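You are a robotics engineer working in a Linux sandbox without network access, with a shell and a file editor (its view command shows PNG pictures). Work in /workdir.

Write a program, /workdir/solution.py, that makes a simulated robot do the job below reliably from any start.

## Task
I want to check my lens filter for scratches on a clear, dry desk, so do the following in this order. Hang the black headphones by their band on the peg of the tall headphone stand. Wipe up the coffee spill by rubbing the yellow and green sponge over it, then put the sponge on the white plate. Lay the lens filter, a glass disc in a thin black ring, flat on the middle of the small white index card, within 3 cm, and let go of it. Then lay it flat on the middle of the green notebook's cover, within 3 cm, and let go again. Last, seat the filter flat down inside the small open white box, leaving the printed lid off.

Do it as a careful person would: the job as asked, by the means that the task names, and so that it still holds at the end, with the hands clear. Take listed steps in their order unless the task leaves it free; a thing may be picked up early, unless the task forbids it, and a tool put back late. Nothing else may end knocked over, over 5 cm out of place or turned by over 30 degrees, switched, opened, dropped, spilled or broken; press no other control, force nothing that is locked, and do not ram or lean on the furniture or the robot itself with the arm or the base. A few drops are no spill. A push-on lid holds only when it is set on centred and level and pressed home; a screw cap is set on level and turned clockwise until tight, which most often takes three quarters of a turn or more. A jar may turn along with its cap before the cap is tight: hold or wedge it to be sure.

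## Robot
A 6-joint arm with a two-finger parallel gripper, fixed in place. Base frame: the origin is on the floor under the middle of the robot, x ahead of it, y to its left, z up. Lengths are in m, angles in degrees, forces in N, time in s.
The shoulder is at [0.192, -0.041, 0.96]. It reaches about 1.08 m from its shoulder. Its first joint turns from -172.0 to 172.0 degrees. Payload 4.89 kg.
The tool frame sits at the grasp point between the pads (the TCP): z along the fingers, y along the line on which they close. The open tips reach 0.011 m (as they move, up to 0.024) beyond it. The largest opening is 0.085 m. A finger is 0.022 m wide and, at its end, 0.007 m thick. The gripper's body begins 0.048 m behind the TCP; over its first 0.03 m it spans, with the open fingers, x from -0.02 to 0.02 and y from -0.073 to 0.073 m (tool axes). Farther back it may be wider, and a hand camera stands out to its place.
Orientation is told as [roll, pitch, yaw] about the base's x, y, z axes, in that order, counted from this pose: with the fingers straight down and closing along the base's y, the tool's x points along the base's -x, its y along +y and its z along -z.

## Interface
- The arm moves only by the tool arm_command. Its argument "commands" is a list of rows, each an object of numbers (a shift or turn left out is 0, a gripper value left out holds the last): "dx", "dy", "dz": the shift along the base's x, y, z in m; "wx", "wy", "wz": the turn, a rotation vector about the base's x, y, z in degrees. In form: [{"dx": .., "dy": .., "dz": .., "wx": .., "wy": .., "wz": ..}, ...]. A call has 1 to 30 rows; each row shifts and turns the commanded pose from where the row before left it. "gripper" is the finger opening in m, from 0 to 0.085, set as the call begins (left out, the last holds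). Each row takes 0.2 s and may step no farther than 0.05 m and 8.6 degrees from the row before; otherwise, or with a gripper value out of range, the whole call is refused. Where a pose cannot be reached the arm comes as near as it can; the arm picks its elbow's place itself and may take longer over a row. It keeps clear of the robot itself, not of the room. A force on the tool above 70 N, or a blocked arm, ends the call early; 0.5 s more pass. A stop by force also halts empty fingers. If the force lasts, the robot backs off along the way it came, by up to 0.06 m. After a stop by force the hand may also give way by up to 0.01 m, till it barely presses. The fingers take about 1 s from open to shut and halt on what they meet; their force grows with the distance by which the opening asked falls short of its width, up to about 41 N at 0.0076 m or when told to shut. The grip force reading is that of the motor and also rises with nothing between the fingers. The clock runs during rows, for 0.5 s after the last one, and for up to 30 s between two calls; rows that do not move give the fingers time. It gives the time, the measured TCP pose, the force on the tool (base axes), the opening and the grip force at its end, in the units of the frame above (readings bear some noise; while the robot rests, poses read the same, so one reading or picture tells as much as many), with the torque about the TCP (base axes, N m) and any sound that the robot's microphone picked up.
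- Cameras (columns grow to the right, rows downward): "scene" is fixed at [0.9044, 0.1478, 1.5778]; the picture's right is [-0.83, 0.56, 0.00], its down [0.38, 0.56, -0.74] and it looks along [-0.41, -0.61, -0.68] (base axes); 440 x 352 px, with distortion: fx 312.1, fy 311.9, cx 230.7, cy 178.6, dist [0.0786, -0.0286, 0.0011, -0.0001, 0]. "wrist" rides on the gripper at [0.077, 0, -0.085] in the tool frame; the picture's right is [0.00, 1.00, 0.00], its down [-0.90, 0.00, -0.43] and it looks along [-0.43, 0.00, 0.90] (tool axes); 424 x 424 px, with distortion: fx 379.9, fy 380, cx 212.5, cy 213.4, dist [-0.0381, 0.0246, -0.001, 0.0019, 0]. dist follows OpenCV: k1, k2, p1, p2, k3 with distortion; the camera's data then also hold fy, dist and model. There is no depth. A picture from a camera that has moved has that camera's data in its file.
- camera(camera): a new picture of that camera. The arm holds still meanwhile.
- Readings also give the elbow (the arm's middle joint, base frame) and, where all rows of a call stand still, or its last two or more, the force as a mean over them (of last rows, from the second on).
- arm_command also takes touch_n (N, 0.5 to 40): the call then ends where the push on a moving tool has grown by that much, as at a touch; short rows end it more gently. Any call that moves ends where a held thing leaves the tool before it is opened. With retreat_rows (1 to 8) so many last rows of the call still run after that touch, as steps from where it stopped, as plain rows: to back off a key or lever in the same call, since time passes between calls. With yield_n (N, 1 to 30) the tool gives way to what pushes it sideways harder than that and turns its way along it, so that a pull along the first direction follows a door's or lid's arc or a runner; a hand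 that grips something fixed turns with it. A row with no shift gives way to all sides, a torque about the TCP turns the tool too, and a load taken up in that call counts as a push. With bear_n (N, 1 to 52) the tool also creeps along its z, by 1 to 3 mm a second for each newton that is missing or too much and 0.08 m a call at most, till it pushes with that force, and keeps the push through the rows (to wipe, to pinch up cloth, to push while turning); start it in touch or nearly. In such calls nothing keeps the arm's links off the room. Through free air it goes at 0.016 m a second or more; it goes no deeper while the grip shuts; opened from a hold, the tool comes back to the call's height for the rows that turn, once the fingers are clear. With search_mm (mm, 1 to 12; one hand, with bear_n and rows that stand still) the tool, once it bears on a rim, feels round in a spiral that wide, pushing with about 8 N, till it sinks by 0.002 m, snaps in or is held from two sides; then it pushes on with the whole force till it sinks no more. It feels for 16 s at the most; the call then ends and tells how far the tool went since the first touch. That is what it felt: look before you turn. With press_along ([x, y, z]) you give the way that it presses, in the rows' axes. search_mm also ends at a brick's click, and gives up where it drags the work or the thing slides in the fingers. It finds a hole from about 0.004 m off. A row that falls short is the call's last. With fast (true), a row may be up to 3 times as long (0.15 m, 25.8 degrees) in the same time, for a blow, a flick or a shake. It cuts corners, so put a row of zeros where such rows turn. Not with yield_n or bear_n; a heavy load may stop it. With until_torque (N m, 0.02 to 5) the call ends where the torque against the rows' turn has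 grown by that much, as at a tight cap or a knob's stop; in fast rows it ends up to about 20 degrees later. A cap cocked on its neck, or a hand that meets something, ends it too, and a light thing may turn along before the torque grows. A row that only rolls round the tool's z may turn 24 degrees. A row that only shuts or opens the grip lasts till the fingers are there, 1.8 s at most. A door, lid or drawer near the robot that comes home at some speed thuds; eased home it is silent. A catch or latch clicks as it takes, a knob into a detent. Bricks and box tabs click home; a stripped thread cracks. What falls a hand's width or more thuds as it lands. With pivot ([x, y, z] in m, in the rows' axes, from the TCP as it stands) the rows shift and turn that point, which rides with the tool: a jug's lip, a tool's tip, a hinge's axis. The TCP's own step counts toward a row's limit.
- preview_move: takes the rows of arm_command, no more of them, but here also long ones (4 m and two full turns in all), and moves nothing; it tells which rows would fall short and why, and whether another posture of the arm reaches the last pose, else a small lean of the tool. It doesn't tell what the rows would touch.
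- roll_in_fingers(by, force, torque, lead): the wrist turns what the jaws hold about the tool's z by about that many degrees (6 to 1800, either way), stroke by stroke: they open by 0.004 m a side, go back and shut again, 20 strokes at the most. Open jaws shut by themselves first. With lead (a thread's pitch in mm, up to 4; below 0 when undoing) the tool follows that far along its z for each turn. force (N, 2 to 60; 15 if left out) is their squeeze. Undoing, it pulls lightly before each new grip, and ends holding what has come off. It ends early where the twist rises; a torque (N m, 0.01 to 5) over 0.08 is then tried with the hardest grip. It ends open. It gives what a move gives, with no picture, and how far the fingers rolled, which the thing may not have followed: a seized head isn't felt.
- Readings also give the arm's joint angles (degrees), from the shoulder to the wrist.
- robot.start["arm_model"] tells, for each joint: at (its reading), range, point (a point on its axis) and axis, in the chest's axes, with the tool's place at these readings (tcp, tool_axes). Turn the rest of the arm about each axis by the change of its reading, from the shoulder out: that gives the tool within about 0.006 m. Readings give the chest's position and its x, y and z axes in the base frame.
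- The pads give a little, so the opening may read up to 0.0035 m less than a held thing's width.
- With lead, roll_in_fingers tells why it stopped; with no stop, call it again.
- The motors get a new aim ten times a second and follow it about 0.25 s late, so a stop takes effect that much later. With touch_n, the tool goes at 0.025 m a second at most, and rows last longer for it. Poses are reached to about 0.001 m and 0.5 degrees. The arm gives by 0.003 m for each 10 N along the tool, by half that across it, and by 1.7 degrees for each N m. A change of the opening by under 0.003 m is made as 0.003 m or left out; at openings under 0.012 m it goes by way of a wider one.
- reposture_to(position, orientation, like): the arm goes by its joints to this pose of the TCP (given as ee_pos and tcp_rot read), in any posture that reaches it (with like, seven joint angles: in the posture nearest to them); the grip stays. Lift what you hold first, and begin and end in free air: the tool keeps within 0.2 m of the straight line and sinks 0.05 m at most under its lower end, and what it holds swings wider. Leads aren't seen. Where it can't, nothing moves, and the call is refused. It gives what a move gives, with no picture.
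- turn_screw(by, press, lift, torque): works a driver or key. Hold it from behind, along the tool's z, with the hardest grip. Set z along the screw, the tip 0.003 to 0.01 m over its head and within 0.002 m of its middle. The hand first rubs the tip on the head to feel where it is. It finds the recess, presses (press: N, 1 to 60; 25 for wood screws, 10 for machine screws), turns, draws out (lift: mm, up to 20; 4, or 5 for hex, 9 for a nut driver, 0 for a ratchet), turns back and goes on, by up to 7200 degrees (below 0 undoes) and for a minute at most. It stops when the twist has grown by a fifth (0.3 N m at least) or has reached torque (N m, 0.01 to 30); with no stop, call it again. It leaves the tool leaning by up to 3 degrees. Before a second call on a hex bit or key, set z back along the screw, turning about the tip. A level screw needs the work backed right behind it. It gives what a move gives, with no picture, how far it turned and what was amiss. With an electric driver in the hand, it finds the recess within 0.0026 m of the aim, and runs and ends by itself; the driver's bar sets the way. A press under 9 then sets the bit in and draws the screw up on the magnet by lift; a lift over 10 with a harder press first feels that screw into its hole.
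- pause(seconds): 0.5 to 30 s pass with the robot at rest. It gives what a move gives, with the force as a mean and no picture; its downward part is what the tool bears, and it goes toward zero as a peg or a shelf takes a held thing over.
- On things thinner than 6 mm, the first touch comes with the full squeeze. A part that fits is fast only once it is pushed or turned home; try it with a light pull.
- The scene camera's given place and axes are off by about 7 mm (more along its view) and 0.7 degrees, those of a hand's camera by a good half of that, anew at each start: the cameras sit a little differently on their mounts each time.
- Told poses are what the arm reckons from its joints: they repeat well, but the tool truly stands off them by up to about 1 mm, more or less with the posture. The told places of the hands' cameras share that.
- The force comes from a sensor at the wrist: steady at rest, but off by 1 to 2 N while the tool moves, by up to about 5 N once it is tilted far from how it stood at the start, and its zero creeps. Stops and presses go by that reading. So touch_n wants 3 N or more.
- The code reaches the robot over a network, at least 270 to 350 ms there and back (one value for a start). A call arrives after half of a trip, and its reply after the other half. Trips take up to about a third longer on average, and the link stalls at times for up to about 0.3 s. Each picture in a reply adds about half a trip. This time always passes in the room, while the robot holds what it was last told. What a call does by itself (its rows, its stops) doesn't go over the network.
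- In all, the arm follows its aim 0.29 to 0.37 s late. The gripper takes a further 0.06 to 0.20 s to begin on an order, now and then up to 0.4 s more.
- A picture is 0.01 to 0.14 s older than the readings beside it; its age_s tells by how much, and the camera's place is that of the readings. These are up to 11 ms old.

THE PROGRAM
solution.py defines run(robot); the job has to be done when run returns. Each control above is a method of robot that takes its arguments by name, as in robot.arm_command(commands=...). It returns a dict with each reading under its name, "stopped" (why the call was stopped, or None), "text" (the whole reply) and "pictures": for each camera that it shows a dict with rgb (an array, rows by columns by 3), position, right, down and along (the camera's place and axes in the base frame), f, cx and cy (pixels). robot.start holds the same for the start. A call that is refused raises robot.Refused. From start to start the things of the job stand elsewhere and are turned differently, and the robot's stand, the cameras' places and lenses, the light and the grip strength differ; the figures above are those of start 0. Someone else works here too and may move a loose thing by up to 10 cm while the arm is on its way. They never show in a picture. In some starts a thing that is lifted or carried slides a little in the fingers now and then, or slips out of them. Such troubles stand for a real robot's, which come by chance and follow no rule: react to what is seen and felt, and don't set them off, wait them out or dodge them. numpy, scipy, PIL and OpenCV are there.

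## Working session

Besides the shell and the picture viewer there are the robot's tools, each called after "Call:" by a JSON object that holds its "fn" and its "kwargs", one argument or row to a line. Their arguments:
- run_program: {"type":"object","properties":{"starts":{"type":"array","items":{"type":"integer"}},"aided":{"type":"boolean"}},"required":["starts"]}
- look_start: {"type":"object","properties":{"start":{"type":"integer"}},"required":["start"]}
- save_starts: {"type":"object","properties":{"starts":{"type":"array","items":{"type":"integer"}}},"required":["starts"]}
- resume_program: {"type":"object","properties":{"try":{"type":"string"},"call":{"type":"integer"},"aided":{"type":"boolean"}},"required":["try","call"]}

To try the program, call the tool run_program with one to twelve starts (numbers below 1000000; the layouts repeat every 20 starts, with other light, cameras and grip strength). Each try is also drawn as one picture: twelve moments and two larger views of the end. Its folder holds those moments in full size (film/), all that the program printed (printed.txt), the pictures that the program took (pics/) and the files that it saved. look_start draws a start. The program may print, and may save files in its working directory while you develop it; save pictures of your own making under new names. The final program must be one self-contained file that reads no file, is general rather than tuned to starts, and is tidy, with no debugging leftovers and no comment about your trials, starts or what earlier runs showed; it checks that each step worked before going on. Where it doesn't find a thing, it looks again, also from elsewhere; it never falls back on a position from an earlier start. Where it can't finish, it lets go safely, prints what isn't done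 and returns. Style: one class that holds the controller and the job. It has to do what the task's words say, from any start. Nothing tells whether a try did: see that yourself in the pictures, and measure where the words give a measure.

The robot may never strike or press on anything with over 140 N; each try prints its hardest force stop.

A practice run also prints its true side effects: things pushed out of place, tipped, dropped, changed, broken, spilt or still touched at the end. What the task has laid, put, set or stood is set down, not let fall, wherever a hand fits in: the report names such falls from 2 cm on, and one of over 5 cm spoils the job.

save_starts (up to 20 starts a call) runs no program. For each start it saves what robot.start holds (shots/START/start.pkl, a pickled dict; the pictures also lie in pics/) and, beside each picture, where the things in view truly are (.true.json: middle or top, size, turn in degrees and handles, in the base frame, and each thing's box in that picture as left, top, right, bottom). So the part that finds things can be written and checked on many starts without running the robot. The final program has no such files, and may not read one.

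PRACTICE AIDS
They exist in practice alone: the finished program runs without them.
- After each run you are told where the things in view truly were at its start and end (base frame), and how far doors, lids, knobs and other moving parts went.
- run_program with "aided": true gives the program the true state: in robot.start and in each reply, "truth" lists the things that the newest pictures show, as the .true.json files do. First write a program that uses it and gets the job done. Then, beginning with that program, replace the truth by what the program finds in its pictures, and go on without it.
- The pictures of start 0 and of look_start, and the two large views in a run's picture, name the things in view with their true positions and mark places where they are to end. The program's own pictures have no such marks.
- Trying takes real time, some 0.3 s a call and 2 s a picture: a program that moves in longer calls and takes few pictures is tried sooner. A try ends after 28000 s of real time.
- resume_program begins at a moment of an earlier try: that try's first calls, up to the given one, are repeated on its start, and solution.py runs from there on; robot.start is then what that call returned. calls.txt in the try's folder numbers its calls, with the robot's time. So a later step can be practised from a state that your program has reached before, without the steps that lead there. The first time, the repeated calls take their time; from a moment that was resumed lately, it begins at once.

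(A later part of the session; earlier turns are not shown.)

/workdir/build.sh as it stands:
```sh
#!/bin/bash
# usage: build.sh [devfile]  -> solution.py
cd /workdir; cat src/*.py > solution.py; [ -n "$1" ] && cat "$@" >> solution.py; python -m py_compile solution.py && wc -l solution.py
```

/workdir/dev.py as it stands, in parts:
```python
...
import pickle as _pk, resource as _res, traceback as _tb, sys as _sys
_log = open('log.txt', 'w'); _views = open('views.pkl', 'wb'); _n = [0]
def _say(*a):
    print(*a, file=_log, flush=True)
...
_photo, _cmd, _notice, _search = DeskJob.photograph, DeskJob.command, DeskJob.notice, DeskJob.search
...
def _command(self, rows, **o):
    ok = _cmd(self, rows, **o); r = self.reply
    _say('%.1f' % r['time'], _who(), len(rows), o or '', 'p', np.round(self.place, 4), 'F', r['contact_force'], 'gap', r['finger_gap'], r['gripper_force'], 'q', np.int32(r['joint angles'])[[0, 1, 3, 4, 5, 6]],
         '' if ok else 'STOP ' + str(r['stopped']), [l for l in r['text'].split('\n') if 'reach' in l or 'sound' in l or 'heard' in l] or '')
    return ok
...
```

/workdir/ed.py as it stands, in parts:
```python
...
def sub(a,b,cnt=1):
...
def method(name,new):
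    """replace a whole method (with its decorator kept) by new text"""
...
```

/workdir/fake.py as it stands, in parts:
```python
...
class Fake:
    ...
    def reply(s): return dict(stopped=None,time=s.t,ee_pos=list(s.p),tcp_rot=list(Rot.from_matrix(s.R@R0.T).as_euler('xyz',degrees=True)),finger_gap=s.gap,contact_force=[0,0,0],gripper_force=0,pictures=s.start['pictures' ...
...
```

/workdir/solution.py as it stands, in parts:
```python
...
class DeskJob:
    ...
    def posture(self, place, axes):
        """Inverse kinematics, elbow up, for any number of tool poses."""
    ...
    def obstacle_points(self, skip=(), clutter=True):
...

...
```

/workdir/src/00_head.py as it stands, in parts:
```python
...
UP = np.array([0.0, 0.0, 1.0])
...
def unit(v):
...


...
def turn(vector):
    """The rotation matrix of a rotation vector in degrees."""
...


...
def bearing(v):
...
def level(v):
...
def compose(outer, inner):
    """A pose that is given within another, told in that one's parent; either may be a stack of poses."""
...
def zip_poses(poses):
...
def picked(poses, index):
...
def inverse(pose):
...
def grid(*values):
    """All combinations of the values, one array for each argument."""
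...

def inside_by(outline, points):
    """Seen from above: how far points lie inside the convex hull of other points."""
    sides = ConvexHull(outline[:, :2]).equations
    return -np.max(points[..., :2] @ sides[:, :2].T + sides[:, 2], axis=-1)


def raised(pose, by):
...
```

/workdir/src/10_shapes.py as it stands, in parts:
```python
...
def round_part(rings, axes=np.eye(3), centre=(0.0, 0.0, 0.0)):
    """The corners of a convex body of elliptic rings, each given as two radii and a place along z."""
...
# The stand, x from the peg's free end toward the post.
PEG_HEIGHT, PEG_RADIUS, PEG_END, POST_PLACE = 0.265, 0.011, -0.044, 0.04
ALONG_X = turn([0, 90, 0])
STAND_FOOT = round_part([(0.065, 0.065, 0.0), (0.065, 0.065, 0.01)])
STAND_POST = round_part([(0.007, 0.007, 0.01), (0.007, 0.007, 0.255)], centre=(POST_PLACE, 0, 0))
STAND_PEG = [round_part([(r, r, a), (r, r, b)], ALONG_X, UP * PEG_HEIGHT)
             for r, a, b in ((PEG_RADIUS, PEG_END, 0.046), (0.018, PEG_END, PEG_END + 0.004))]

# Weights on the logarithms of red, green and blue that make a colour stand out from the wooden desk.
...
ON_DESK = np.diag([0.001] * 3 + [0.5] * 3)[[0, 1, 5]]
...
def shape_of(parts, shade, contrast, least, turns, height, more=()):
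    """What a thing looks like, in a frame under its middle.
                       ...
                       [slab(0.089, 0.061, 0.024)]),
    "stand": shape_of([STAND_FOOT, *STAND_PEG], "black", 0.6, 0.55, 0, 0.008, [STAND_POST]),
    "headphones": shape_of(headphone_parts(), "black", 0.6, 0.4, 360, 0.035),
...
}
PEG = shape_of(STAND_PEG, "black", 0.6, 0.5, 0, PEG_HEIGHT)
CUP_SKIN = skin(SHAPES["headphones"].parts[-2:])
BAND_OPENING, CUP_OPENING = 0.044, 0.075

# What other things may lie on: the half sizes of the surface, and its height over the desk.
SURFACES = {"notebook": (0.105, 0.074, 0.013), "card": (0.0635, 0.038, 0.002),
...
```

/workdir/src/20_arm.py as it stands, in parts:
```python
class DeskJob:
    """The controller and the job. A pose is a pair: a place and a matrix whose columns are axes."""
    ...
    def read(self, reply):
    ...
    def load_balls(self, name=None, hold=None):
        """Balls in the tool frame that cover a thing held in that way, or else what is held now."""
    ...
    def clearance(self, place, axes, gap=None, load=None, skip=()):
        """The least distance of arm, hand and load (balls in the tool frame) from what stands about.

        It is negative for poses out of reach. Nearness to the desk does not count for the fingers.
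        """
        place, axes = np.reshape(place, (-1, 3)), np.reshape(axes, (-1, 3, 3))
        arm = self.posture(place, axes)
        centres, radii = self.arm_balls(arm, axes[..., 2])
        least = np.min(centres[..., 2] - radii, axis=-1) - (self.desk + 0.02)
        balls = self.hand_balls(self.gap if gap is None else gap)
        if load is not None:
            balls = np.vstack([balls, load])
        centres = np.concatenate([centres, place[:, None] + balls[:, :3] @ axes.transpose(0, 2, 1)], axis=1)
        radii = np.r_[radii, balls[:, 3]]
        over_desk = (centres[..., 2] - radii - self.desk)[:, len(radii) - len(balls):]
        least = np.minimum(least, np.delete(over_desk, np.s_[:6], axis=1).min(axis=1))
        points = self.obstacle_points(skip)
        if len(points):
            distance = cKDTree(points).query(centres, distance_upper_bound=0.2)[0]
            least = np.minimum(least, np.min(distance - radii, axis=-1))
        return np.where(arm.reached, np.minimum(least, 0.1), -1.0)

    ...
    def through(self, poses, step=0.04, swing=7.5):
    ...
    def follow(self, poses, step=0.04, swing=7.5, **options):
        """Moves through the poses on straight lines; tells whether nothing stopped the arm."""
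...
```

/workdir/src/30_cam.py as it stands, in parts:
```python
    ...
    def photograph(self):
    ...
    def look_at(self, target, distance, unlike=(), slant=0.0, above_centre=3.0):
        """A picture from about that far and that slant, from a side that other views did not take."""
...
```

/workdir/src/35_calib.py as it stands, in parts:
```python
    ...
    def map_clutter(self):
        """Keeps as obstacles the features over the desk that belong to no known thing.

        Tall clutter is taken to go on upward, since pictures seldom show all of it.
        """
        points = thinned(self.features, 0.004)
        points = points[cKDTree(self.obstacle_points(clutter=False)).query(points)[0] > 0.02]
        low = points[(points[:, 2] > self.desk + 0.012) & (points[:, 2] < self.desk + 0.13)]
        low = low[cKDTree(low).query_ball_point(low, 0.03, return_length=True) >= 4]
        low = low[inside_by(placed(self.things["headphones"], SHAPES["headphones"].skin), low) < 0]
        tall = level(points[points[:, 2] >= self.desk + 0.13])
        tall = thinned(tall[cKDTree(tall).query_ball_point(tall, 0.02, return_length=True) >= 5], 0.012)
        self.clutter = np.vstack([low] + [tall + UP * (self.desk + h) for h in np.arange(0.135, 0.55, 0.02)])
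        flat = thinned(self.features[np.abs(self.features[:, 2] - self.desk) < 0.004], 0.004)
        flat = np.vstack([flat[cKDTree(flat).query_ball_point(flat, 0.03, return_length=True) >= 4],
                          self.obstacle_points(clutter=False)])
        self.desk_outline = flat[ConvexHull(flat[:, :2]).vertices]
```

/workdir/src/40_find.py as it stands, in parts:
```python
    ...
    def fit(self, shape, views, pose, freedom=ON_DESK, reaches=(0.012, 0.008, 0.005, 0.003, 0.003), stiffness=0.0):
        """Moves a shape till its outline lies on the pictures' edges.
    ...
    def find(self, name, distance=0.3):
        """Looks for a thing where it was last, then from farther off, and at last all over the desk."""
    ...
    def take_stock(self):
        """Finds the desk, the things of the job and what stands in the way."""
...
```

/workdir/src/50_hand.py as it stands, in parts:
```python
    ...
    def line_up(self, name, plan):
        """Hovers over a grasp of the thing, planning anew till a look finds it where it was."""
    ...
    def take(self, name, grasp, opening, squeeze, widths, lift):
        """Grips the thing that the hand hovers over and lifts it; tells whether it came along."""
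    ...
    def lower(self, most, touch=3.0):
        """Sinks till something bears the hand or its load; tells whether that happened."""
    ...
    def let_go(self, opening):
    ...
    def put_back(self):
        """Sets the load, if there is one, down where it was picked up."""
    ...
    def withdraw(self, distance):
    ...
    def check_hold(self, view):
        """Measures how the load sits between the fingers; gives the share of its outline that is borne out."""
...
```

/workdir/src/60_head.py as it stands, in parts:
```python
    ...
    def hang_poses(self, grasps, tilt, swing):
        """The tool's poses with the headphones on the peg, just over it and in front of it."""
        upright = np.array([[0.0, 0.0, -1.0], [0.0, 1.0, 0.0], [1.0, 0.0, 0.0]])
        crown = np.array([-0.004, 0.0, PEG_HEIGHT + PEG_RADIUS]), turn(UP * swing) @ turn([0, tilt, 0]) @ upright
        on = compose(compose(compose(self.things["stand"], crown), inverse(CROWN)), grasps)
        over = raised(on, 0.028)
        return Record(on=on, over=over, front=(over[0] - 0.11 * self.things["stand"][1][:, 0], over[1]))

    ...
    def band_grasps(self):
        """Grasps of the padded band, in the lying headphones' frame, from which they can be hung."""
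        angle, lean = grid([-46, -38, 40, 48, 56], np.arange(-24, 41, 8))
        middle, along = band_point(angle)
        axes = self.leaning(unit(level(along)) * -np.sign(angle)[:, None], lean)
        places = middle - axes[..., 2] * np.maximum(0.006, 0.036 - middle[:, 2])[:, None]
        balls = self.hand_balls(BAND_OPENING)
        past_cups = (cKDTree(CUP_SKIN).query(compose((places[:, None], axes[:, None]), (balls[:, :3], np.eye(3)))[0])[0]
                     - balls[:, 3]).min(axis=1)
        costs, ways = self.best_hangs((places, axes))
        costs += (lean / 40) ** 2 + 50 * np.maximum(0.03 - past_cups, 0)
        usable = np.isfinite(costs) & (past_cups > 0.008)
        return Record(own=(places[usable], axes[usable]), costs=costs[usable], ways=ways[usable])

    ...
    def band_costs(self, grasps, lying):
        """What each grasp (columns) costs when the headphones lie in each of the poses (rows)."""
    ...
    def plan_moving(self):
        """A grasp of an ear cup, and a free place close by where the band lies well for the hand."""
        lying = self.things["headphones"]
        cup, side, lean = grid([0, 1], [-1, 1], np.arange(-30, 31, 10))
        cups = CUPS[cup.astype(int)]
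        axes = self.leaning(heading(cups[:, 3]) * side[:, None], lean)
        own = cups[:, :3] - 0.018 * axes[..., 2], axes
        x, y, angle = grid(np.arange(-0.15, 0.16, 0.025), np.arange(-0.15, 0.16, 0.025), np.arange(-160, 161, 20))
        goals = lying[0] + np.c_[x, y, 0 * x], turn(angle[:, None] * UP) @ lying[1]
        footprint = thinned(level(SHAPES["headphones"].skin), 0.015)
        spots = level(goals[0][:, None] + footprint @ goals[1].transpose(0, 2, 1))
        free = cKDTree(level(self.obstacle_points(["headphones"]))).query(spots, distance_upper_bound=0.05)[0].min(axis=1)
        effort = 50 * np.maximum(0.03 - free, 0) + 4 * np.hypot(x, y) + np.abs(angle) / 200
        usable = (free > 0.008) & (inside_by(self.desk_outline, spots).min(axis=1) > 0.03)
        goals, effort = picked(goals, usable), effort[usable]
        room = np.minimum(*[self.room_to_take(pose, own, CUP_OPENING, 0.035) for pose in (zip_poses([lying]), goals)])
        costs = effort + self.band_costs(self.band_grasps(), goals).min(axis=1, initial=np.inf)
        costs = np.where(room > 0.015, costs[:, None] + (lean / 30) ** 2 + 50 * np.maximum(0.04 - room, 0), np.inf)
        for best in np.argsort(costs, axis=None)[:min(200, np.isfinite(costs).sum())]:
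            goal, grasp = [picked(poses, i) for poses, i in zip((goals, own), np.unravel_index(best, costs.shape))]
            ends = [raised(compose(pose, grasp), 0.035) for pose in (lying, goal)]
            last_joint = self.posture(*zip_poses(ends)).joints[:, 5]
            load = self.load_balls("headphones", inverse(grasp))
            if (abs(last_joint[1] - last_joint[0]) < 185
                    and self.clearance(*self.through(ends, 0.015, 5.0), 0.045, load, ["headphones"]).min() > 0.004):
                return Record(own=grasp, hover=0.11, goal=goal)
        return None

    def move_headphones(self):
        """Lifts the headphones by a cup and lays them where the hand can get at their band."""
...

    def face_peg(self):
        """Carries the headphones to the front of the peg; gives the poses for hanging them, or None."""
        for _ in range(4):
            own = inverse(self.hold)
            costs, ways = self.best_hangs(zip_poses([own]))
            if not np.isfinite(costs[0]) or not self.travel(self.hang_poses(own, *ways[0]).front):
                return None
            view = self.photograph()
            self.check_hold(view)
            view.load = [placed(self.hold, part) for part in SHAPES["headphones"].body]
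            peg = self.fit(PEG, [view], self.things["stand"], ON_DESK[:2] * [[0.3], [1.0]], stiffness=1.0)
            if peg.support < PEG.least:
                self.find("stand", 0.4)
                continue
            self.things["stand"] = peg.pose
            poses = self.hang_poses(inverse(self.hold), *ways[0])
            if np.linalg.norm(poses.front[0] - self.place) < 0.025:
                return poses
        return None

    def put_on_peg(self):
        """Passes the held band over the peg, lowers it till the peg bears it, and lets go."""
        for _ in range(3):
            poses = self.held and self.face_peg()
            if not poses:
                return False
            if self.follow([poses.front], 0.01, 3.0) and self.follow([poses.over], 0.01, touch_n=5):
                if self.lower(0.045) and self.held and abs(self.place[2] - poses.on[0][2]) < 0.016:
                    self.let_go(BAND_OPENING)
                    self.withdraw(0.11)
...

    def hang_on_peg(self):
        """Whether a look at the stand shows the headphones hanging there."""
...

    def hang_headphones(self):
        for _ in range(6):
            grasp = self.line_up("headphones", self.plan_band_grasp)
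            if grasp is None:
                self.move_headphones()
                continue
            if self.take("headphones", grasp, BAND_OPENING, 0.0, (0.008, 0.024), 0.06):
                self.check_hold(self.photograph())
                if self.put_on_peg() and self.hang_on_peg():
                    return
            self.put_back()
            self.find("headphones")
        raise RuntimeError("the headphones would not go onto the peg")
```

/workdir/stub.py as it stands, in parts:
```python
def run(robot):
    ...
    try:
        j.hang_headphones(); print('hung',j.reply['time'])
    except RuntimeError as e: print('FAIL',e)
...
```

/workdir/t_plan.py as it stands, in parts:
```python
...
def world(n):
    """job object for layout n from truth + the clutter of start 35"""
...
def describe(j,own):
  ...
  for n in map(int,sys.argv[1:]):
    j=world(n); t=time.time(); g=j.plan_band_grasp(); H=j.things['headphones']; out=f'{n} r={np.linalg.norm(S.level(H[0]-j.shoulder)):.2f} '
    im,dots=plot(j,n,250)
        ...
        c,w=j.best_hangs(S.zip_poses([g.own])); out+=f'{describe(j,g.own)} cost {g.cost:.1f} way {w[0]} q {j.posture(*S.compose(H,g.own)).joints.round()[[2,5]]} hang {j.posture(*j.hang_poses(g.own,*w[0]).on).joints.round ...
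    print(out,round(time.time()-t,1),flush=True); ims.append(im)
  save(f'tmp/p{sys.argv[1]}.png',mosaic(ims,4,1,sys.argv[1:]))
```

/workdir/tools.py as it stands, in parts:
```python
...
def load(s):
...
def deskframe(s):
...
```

View /workdir/tmp/a.png

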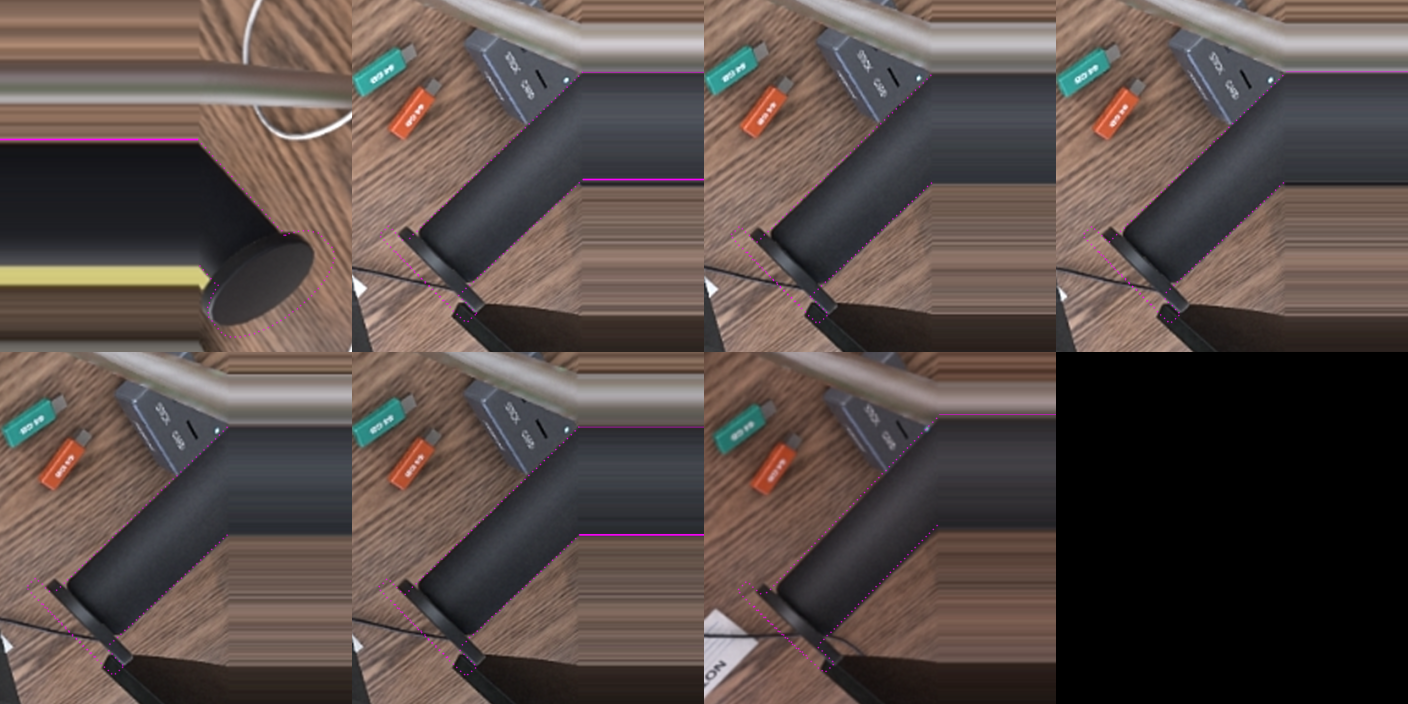

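```bash
cd /workdir; python - <<'EOF'
from ed import *
sub('0.265, 0.011, -0.044, 0.04','0.265, 0.011, -0.04, 0.04')
sub('''STAND_PEG = [round_part([(r, r, a), (r, r, b)], ALONG_X, UP * PEG_HEIGHT)
             for r, a, b in ((PEG_RADIUS, PEG_END, 0.046), (0.018, PEG_END, PEG_END + 0.004))]
''','''STAND_PEG = round_part([(PEG_RADIUS, PEG_RADIUS, x) for x in (PEG_END, 0.046)], ALONG_X, UP * PEG_HEIGHT)
STAND_LIP = round_part([(0.0157, 0.0157, x) for x in (PEG_END, PEG_END + 0.003)], ALONG_X, UP * (PEG_HEIGHT + 0.002))
''')
sub('[STAND_FOOT, *STAND_PEG]','[STAND_FOOT, STAND_PEG, STAND_LIP]')
sub('PEG = shape_of(STAND_PEG, "black", 0.6, 0.5, 0, PEG_HEIGHT)','LIP = shape_of([STAND_LIP], "black", 0.6, 0.55, 0, PEG_HEIGHT)')
sub('over[0] - 0.11 * self','over[0] - 0.085 * self')
sub('BAND_OPENING, CUP_OPENING = 0.044, 0.075\n','BAND_OPENING, CUP_OPENING = 0.044, 0.075\nCARRY_RISE = 0.12\n')
method('plan_band_grasp','''
    def way_to_peg(self, start, front, load):
        """Waypoints that raise the headphones upright at once and bring them to the peg from above.

        That lifts their lead over the things on the desk instead of dragging it through them.
        """
        def room(*poses):
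            return self.clearance(*self.through(poses, 0.015, 5.0), 0.015, load, ["headphones"]).min()

        wanted = min(0.025, room(start, start) - 0.004, room(front, front) - 0.004)
        rise, share, draw_in, facing = grid([1.0, 0.5, 0.0], [0.0, 0.15, 0.3, 0.5], np.arange(0, 0.25, 0.04), [0, 1])
        for i in np.argsort(draw_in + 0.3 * share - 0.3 * rise):
            top = raised(front, CARRY_RISE * rise[i])
            place = level(start[0] + share[i] * (top[0] - start[0])) + UP * top[0][2]
            swing = facing[i] * (bearing(place - self.shoulder) - bearing(top[0] - self.shoulder))
            via = place - draw_in[i] * unit(level(place - self.shoulder)), turn(UP * swing) @ top[1]
            if room(via, via) >= wanted and room(start, via, top, front) >= max(wanted, 0.0):
                return [via, top]
        return None

    def plan_band_grasp(self):
        grasps, lying = self.band_grasps(), self.things["headphones"]
        costs = self.band_costs(grasps, zip_poses([lying]))[0]
        for i in [i for i in np.argsort(costs) if np.isfinite(costs[i])][:6]:
            own = picked(grasps.own, i)
            if self.way_to_peg(raised(compose(lying, own), 0.06), self.hang_poses(own, *grasps.ways[i]).front,
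                               self.load_balls("headphones", inverse(own))):
                return Record(own=own, hover=0.1, hang=grasps.ways[i])
        return None
''')
method('face_peg','''
    def face_peg(self, hang):
        """Carries the headphones to the front of the peg; tells whether it is seen where it was."""
        front = self.hang_poses(inverse(self.hold), *hang).front
        way = self.way_to_peg(self.pose, front, self.load_balls())
        if not (way and self.follow(way, 0.025, 5.0) and self.follow([front], 0.01, touch_n=6)):
            return False
        self.check_hold(self.photograph())
        lip = self.fit(LIP, [self.photograph()], self.things["stand"], ON_DESK[:2] * [[0.3], [1.0]], stiffness=1.0)
        if lip.support > LIP.least:
            self.things["stand"] = lip.pose
        return lip.support > LIP.least
''')
method('put_on_peg','''
    def put_on_peg(self, hang):
        """Passes the held band over the peg, lowers it till the peg bears it, and lets go."""
        for _ in range(3):
            poses = self.hang_poses(inverse(self.hold), *hang)
            if self.follow([poses.front], 0.01, 3.0) and self.follow([poses.over], 0.01, touch_n=5):
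                if self.lower(0.045) and self.held and abs(self.place[2] - poses.on[0][2]) < 0.016:
                    self.let_go(BAND_OPENING)
                    self.withdraw(0.11)
                    return True
                self.follow([poses.over], 0.01)
            self.follow([poses.front], 0.01)
            if not self.held:
                break
            self.check_hold(self.photograph())
        return False
''')
method('hang_headphones','''
    def hang_headphones(self):
        for _ in range(5):
            grasp = self.line_up("headphones", self.plan_band_grasp)
            if grasp is None:
                self.move_headphones()
                continue
            if self.take("headphones", grasp, BAND_OPENING, 0.0, (0.008, 0.024), 0.06):
                self.check_hold(self.photograph())
                if self.face_peg(grasp.hang) and self.put_on_peg(grasp.hang) and self.hang_on_peg():
                    return
                self.put_back()
                self.find("stand", 0.4)
            self.find("headphones")
        raise RuntimeError("the headphones would not go onto the peg")
''')
s=open('t_plan.py').read()
i=s.index("    if g:\n"); k=s.index("    print(out,round")
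s=s[:i]+'''    if g:
        w=[g.hang]; o,D=deskframe(n); st=S.raised(S.compose(H,g.own),0.06); fr=j.hang_poses(g.own,*g.hang).front; way=j.way_to_peg(st,fr,j.load_balls('headphones',S.inverse(g.own)))
        out+=f'{describe(j,g.own)} way {w[0]} '+' '.join(str(((p[0]-o)@D).round(2)) for p in [st,*way])
'''+s[k:]
open('t_plan.py','w').write(s)
EOF
./build.sh;  (python t_plan.py 0 3 5 9 10 1 2 4 > tmp/o1.txt 2>&1 &) ; python -m cProfile -s cumtime t_plan.py 14 18 7 8 11 13 15 16 | head -40; sleep 5; cat tmp/o1.txt
```

```text
1085 solution.py
14 r=0.92 TURN cup ang 134 lean 0 by 0 [-0.053 -0.053] q [ 40. 170.] [ 64. 169.]; ang 48 lean 0 way [6. 0.] [ 0.54 -0.08  0.86] [ 0.46 -0.18  1.04] [-0.06 -0.11  1.04] 28.5
18 r=1.03 TURN cup ang -134 lean 20 by -40 [-0.088 -0.053] q [  27. -154.] [  50. -106.]; ang -39 lean 8 way [6. 0.] [ 0.56 -0.21  0.86] [ 0.56 -0.21  1.05] [ 0.05 -0.11  1.05] 20.8
7 r=0.89 ang -47 lean 8 way [6. 0.] [ 0.67 -0.12  0.86] [ 0.56 -0.24  1.04] [ 0.06 -0.11  1.04] 10.7
8 r=0.83 ang -38 lean 0 way [0. 0.] [ 0.67 -0.11  0.86] [ 0.52 -0.21  1.05] [ 0.05 -0.11  1.05] 14.4
11 r=0.85 ang -46 lean 0 way [6. 0.] [ 0.67 -0.12  0.86] [ 0.56 -0.23  1.04] [ 0.06 -0.11  1.04] 11.5
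13 r=0.89 ang -47 lean 8 way [6. 0.] [ 0.67 -0.12  0.86] [ 0.56 -0.24  1.04] [ 0.06 -0.11  1.04] 11.6
15 r=0.84 ang 40 lean 0 way [  6. -10.] [ 0.6  -0.03  0.86] [ 0.23 -0.18  1.05] [-0.05 -0.1   1.05] 18.5
16 r=0.82 ang -38 lean 0 way [6. 0.] [ 0.67 -0.11  0.86] [ 0.44 -0.17  1.05] [ 0.05 -0.11  1.05] 10.9
         8791437 function calls (8775051 primitive calls) in 128.013 seconds

   Ordered by: cumulative time

   ncalls  tottime  percall  cumtime  percall filename:lineno(function)
    515/1    0.004    0.000  128.013  128.013 {built-in method builtins.exec}
        1    0.002    0.002  128.013  128.013 t_plan.py:1(<module>)
     3956  116.706    0.030  121.262    0.031 solution.py:319(clearance)
       16    0.063    0.004   91.503    5.719 solution.py:961(way_to_peg)
     3330    0.035    0.000   91.289    0.027 solution.py:966(room)
       10    0.001    0.000   52.605    5.261 solution.py:980(plan_band_grasp)
        2    0.265    0.132   28.580   14.290 solution.py:990(plan_moving)
       16    0.001    0.000   27.018    1.689 solution.py:945(room_to_take)
       12    0.001    0.000   12.568    1.047 solution.py:952(band_costs)
       12    0.008    0.001    7.956    0.663 solution.py:931(band_grasps)
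       12    0.013    0.001    7.941    0.662 solution.py:921(best_hangs)
     3332    0.030    0.000    4.906    0.001 solution.py:358(through)
     5996    0.252    0.000    4.831    0.001 solution.py:343(between)
     9982    0.663    0.000    2.990    0.000 solution.py:257(posture)
   188332    2.452    0.000    2.452    0.000 {method 'reduce' of 'numpy.ufunc' objects}
    77166    0.099    0.000    2.339    0.000 fromnumeric.py:69(_wrapreduction)
    58127    0.693    0.000    2.305    0.000 numeric.py:1556(cross)
    17020    0.231    0.000    2.176    0.000 solution.py:249(arm_plane)
     7038    0.059    0.000    1.652    0.000 solution.py:279(axes_with_roll)
       71    0.008    0.000    1.514    0.021 __init__.py:1(<module>)
   174489    0.407    0.000    1.448    0.000 numeric.py:1482(moveaxis)
     4002    0.005    0.000    1.027    0.000 fromnumeric.py:3168(amax)
     4002    0.004    0.000    1.010    0.000 fromnumeric.py:3306(amin)
   348978    0.556    0.000    0.859    0.000 numeric.py:1420(normalize_axis_tuple)
     7040    0.273    0.000    0.813    0.000 solution.py:42(turn_of)
    633/1    0.007    0.000    0.702    0.702 <frozen importlib._bootstrap>:1349(_find_and_load)
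    631/1    0.002    0.000    0.701    0.701 <frozen importlib._bootstrap>:1304(_find_and_load_unlocked)
0 r=1.00 TURN cup ang -132 lean -10 by -20 [-0.106 -0.071] q [25. 28.] [67. 52.]; ang -46 lean 0 way [6. 0.] [ 0.55 -0.22  0.86] [ 0.55 -0.22  1.04] [ 0.06 -0.11  1.04] 24.6
3 r=0.95 TURN cup ang -132 lean -10 by -20 [-0.071 -0.071] q [45. 20.] [75. 42.]; ang -38 lean 0 way [0. 0.] [ 0.59 -0.2   0.86] [ 0.54 -0.26  1.05] [ 0.05 -0.11  1.05] 22.2
5 r=0.94 TURN cup ang -130 lean 0 by 0 [-0.071 -0.071] q [36. 31.] [68. 32.]; ang -38 lean 0 way [0. 0.] [ 0.6  -0.18  0.86] [ 0.58 -0.21  1.05] [ 0.05 -0.11  1.05] 23.2
9 r=0.80 ang 48 lean 0 way [6. 0.] [ 0.52 -0.13  0.86] [ 0.5  -0.16  1.04] [-0.06 -0.11  1.04] 12.0
10 r=0.78 ang 40 lean 0 way [  6. -10.] [ 0.6  -0.03  0.86] [ 0.46 -0.23  1.05] [-0.05 -0.1   1.05] 15.8
1 r=0.88 ang -39 lean 8 way [6. 0.] [ 0.67 -0.11  0.86] [ 0.54 -0.18  1.05] [ 0.05 -0.11  1.05] 12.7
2 r=0.88 ang -47 lean 8 way [12.  0.] [ 0.67 -0.12  0.86] [ 0.5  -0.21  1.16] [ 0.06 -0.11  1.16] 1.6
4 r=0.85 ang -46 lean 0 way [6. 0.] [ 0.67 -0.12  0.86] [ 0.56 -0.23  1.04] [ 0.06 -0.11  1.04] 8.9
```

```bash
cd /workdir; cat > t_dbg.py <<'EOF'
from t_plan import *
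from solution import *
n=7; j=self=world(n); o,D=deskframe(n)
grasps, lying = self.band_grasps(), self.things["headphones"]
costs = self.band_costs(grasps, zip_poses([lying]))[0]; i=np.argmin(costs); own=picked(grasps.own,i)
front=self.hang_poses(own,*grasps.ways[i]).front; load=self.load_balls('headphones',inverse(own)); st=raised(compose(lying,own),0.06)
for r in (0,0.06,0.12,0.2):
    t=raised(front,r); print(r,self.clearance(*t,0.015,load,['headphones']),self.posture(*t).joints.round())
top=raised(front,0.12)
for d in (0.08,0.12,0.16,0.2):
    place=level(st[0])+UP*top[0][2]; via=place-d*unit(level(place-self.shoulder)),top[1]
    P=self.through([st,via,top],0.03,10); print(d,self.clearance(*P,0.015,load,['headphones']).round(2)); 
print(self.posture(*P).joints.round())
P=self.through([st,via,top],0.015,5); pts=self.obstacle_points(['headphones']); C=(P[0][:,None]+load[:,:3]@P[1].transpose(0,2,1)); print(len(pts),C.shape)
for kw in ({},dict(balanced_tree=False,compact_nodes=False),dict(balanced_tree=False),dict(leafsize=64,balanced_tree=False,compact_nodes=False)):
  for ub in (0.2,0.11):
    t=time.time(); T=cKDTree(pts,**kw); t1=time.time(); T.query(C,distance_upper_bound=ub); print(kw,ub,round(t1-t,4),round(time.time()-t1,4))
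EOF
python t_dbg.py
```

```text
0 [0.029] [-66.  47. 107. 258.  64. 140.]
0.06 [0.021] [-66.  40. 108. 251.  64. 140.]
0.12 [0.016] [-66.  33. 108. 243.  64. 140.]
0.2 [0.057] [-66.  25. 105. 233.  64. 140.]
0.08 [ 0.06  0.07  0.08  0.08  0.08  0.08  0.09  0.09  0.09  0.1   0.1   0.1   0.1   0.1  -1.   -1.   -1.   -1.   -1.   -1.   -1.   -1.   -1.   -1.   -1.   -1.   -1.   -1.    0.1   0.1   0.08  0.06  0.05
  0.04  0.04  0.04  0.03  0.03  0.03  0.04  0.03  0.02  0.02  0.02]
0.12 [ 0.06  0.07  0.08  0.09  0.09  0.09  0.09  0.09  0.1   0.1   0.1   0.1   0.1   0.1  -1.   -1.   -1.   -1.   -1.   -1.   -1.   -1.   -1.   -1.   -1.   -1.   -1.   -1.   -1.    0.1   0.1   0.09  0.07
  0.06  0.06  0.05  0.04  0.04  0.04  0.05  0.03  0.02  0.02  0.02]
0.16 [ 0.06  0.07  0.08  0.09  0.09  0.09  0.09  0.1   0.1   0.1   0.1   0.1   0.1   0.1  -1.   -1.   -1.   -1.   -1.   -1.   -1.   -1.   -1.   -1.   -1.   -1.   -1.   -1.   -1.   -1.   -1.   -1.    0.1
  0.1   0.09  0.08  0.08  0.06  0.06  0.05  0.05  0.05  0.03  0.02  0.02  0.02]
0.2 [ 0.06  0.07  0.08  0.09  0.09  0.09  0.1   0.1   0.1   0.1   0.1   0.1   0.1   0.1   0.1  -1.   -1.   -1.   -1.   -1.   -1.   -1.   -1.   -1.   -1.   -1.   -1.   -1.   -1.   -1.   -1.   -1.   -1.
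 -1.   -1.    0.1   0.1   0.1   0.1   0.08  0.07  0.07  0.06  0.06  0.04  0.03  0.02  0.02]
[[ -97.   68.   26.  100.   82.  133.]
 [ -98.   65.   32.  104.   81.  134.]
 [ -98.   61.   37.  107.   79.  136.]
 [ -99.   59.   42.  110.   77.  137.]
 [-100.   56.   46.  113.   74.  139.]
 [-100.   54.   50.  115.   72.  140.]
 [-101.   51.   54.  118.   69.  142.]
 [-102.   49.   57.  121.   66.  143.]
 [-103.   47.   61.  124.   63.  144.]
 [-104.   45.   64.  127.   60.  146.]
 [-105.   44.   68.  130.   57.  147.]
 [-106.   42.   71.  133.   53.  149.]
 [-107.   41.   74.  137.   50.  150.]
 [-108.   40.   76.  140.   46.  152.]
 [-109.   39.   79.  144.   42.  153.]
 [-110.   38.   81.  148.   38.  155.]
 [-111.   38.   83.  152.   35.  156.]
 [-112.   38.   85.  157.   31.  157.]
 [-112.   38.   87.  162.   28.  159.]
 [-113.   38.   88.  168.   24.  160.]
 [-114.   39.   89.  175.   22.  162.]
 [-114.   40.   89.  183.   19.  163.]
 [-115.   42.   88.  191.   17.  165.]
 [-115.   43.   87.  201.   15.  166.]
 [-115.   45.   84.  211.   14.  168.]
 [-116.   47.   82.  221.   14.  169.]
 [-116.   48.   79.  230.   14.  170.]
 [-116.   48.   77.  238.   14.  172.]
 [-116.   49.   75.  245.   15.  173.]
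 [-117.   49.   74.  250.   16.  175.]
 [-117.   48.   73.  255.   17.  176.]
 [-115.   46.   78.  254.   18.  174.]
 [-113.   44.   83.  253.   20.  172.]
 [-111.   42.   88.  253.   22.  170.]
 [-109.   40.   92.  252.   24.  168.]
 [-106.   38.   96.  251.   26.  165.]
 [-104.   37.   99.  251.   28.  163.]
 [-101.   35.  101.  250.   31.  161.]
 [ -98.   34.  104.  250.   33.  159.]
 [ -95.   33.  106.  249.   36.  157.]
 [ -91.   33.  107.  248.   39.  155.]
 [ -88.   32.  109.  248.   43.  153.]
 [ -84.   32.  109.  247.   46.  150.]
 [ -81.   32.  110.  247.   49.  148.]
 [ -77.   32.  110.  246.   53.  146.]
 [ -73.   32.  109.  245.   57.  144.]
 [ -70.   32.  109.  244.   60.  142.]
 [ -66.   33.  108.  243.   64.  140.]]
9702 (94, 106, 3)
{} 0.2 0.002 0.0717
{} 0.11 0.0019 0.0314
{'balanced_tree': False, 'compact_nodes': False} 0.2 0.001 0.0222
{'balanced_tree': False, 'compact_nodes': False} 0.11 0.0011 0.006
{'balanced_tree': False} 0.2 0.0012 0.0551
{'balanced_tree': False} 0.11 0.0013 0.0168
{'leafsize': 64, 'balanced_tree': False, 'compact_nodes': False} 0.2 0.0008 0.0167
{'leafsize': 64, 'balanced_tree': False, 'compact_nodes': False} 0.11 0.0007 0.0057
```

```bash
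cd /workdir; python - <<'EOF'
from ed import *
sub('''            distance = cKDTree(points).query(centres, distance_upper_bound=0.2)[0]
''','''            distance = distances(centres, points, 0.12)
''')
sub('np.minimum(least, 0.1), -1.0)','np.minimum(least, 0.06), -1.0)')
sub('''def inside_by(outline, points):''','''def distances(points, others, most):
    """How far each point is from the nearest of the others, up to a limit."""
    tree = cKDTree(others, balanced_tree=False, compact_nodes=False)
    return np.minimum(tree.query(points, distance_upper_bound=most)[0], most)


def inside_by(outline, points):''')
sub('''cKDTree(level(self.obstacle_points(["headphones"]))).query(spots, distance_upper_bound=0.05)[0].min(axis=1)''','''distances(spots, level(self.obstacle_points(["headphones"])), 0.03).min(axis=1)''')
sub('50 * np.maximum(0.03 - free, 0)','50 * (0.03 - free)')
sub('''        past_cups = (cKDTree(CUP_SKIN).query(compose((places[:, None], axes[:, None]), (balls[:, :3], np.eye(3)))[0])[0]
                     - balls[:, 3]).min(axis=1)
''','''        centres = places[:, None] + balls[:, :3] @ axes.transpose(0, 2, 1)
        past_cups = np.min(distances(centres, CUP_SKIN, 0.1) - balls[:, 3], axis=1)
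''')
sub('points = points[cKDTree(self.obstacle_points(clutter=False)).query(points)[0] > 0.02]','points = points[distances(points, self.obstacle_points(clutter=False), 0.03) > 0.02]')
sub('''            top = raised(front, CARRY_RISE * rise[i])
''','''            top = front[0] + CARRY_RISE * rise[i] * (UP - 0.2 * self.things["stand"][1][:, 0]), front[1]
''')
sub('wanted = min(0.025, room(start, start)','wanted = min(0.02, room(start, start)')
EOF
./build.sh;  (python t_plan.py 0 3 5 9 10 1 2 4 6 12 > tmp/o1.txt 2>&1 &) ; python t_plan.py 14 18 7 8 11 13 15 16 17 19; sleep 3; cat tmp/o1.txt
```

```text
1091 solution.py
14 r=0.92 TURN cup ang 134 lean 0 by 0 [-0.053 -0.053] q [ 40. 170.] [ 64. 169.]; ang 48 lean 0 way [6. 0.] [ 0.54 -0.08  0.86] [ 0.48 -0.14  1.16] [-0.06 -0.13  1.16] 3.3
18 r=1.03 TURN cup ang -134 lean 20 by -40 [-0.088 -0.053] q [  27. -154.] [  50. -106.]; ang -39 lean 8 way [6. 0.] [ 0.56 -0.21  0.86] [ 0.56 -0.21  1.17] [ 0.05 -0.13  1.17] 3.1
7 r=0.89 ang -47 lean 8 way [6. 0.] [ 0.67 -0.12  0.86] [ 0.49 -0.12  1.16] [ 0.06 -0.13  1.16] 0.4
8 r=0.83 ang -38 lean 0 way [0. 0.] [ 0.67 -0.11  0.86] [ 0.6  -0.2   1.05] [ 0.05 -0.11  1.05] 3.4
11 r=0.85 ang -46 lean 0 way [6. 0.] [ 0.67 -0.12  0.86] [ 0.46 -0.15  1.16] [ 0.06 -0.13  1.16] 0.7
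13 r=0.89 ang -47 lean 8 way [6. 0.] [ 0.67 -0.12  0.86] [ 0.49 -0.12  1.16] [ 0.06 -0.13  1.16] 0.5
15 r=0.84 ang 40 lean 0 way [  6. -10.] [ 0.6  -0.03  0.86] [ 0.49 -0.15  1.17] [-0.05 -0.12  1.17] 0.8
16 r=0.82 ang -38 lean 0 way [6. 0.] [ 0.67 -0.11  0.86] [ 0.55 -0.14  1.17] [ 0.05 -0.13  1.17] 0.4
17 r=0.95 TURN cup ang -132 lean 10 by -20 [-0.071 -0.071] q [  46. -160.] [  75. -138.]; ang -38 lean 0 way [0. 0.] [ 0.59 -0.2   0.86] [ 0.54 -0.26  1.05] [ 0.05 -0.11  1.05] 4.6
19 r=1.00 TURN cup ang -132 lean -10 by -20 [-0.071 -0.071] q [25. 28.] [62. 50.]; ang -39 lean 8 way [6. 0.] [ 0.59 -0.21  0.86] [ 0.59 -0.21  1.17] [ 0.05 -0.13  1.17] 2.4
0 r=1.00 TURN cup ang -132 lean -10 by -20 [-0.106 -0.071] q [25. 28.] [67. 52.]; ang -46 lean 0 way [6. 0.] [ 0.55 -0.22  0.86] [ 0.55 -0.22  1.16] [ 0.06 -0.13  1.16] 3.0
3 r=0.95 TURN cup ang -132 lean -10 by -20 [-0.071 -0.071] q [45. 20.] [75. 42.]; ang -38 lean 0 way [0. 0.] [ 0.59 -0.2   0.86] [ 0.54 -0.26  1.05] [ 0.05 -0.11  1.05] 5.0
5 r=0.94 TURN cup ang -130 lean 0 by 0 [-0.071 -0.071] q [36. 31.] [68. 32.]; ang -38 lean 0 way [0. 0.] [ 0.6  -0.18  0.86] [ 0.58 -0.21  1.05] [ 0.05 -0.11  1.05] 5.9
9 r=0.80 ang 48 lean 0 way [6. 0.] [ 0.52 -0.13  0.86] [ 0.52 -0.13  1.16] [-0.06 -0.13  1.16] 0.2
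10 r=0.78 ang 40 lean 0 way [  6. -10.] [ 0.6  -0.03  0.86] [ 0.51 -0.16  1.17] [-0.05 -0.12  1.17] 0.9
1 r=0.88 ang -39 lean 8 way [6. 0.] [ 0.67 -0.11  0.86] [ 0.65 -0.14  1.17] [ 0.05 -0.13  1.17] 0.2
2 r=0.88 ang -47 lean 8 way [12.  0.] [ 0.67 -0.12  0.86] [ 0.58 -0.2   1.16] [ 0.06 -0.13  1.16] 0.4
4 r=0.85 ang -46 lean 0 way [6. 0.] [ 0.67 -0.12  0.86] [ 0.46 -0.15  1.16] [ 0.06 -0.13  1.16] 0.6
6 r=0.92 TURN cup ang -130 lean 0 by -40 [-0.018 -0.018] q [43. 22.] [57. 65.]; ang -38 lean 0 way [0. 0.] [ 0.63 -0.18  0.86] [ 0.55 -0.26  1.05] [ 0.05 -0.11  1.05] 4.5
```

```bash
cd /workdir; python - <<'EOF'
from ed import *
sub('(UP - 0.2 * self','(UP - 0.3 * self'); sub('over[0] - 0.085 * self','over[0] - 0.09 * self')
s=open('dev.py').read()
s=s.replace("    ok = _cmd(self, rows, **o); r = self.reply\n","    if self.reply['time'] > _LIMIT[0]: raise RuntimeError('dev time limit')\n    ok = _cmd(self, rows, **o); r = self.reply\n").replace("_n = [0]\n","_n = [0]; _LIMIT = [1e9]\n")
open('dev.py','w').write(s)
EOF
./build.sh; python t_plan.py 8 17 3 5 6
cat > stub.py <<'EOF'

def run(robot):
    _LIMIT[0]=220
    j=DeskJob(robot); j.take_stock()
    try:
        j.hang_headphones(); print('hung',j.reply['time'])
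    except RuntimeError as e: print('FAIL',e)
    _LIMIT[0]=1e9
    if not j.held:
        j.look_at((j.things['card'][0]*3+j.things['stand'][0])/4,0.48,above_centre=0)
        j.look_at((j.things['card'][0]+j.things['filter'][0])/2,0.48)
EOF
./build.sh dev.py stub.py
```

```text
1091 solution.py
8 r=0.83 ang -38 lean 0 way [0. 0.] [ 0.67 -0.11  0.86] [ 0.65 -0.14  1.17] [ 0.05 -0.15  1.17] 0.3
17 r=0.95 TURN cup ang -132 lean 10 by -20 [-0.071 -0.071] q [  46. -160.] [  75. -138.]; ang -38 lean 0 way [0. 0.] [ 0.59 -0.2   0.86] [ 0.59 -0.2   1.17] [ 0.05 -0.15  1.17] 2.9
3 r=0.95 TURN cup ang -132 lean -10 by -20 [-0.071 -0.071] q [45. 20.] [75. 42.]; ang -38 lean 0 way [0. 0.] [ 0.59 -0.2   0.86] [ 0.59 -0.2   1.17] [ 0.05 -0.15  1.17] 2.8
5 r=0.94 TURN cup ang -130 lean 0 by 0 [-0.071 -0.071] q [36. 31.] [68. 32.]; ang -38 lean 0 way [0. 0.] [ 0.6  -0.18  0.86] [ 0.6  -0.18  1.17] [ 0.05 -0.15  1.17] 2.9
6 r=0.92 TURN cup ang -130 lean 0 by -40 [-0.018 -0.018] q [43. 22.] [57. 65.]; ang -38 lean 0 way [0. 0.] [ 0.63 -0.18  0.86] [ 0.6  -0.21  1.17] [ 0.05 -0.15  1.17] 2.7
1141 solution.py
```

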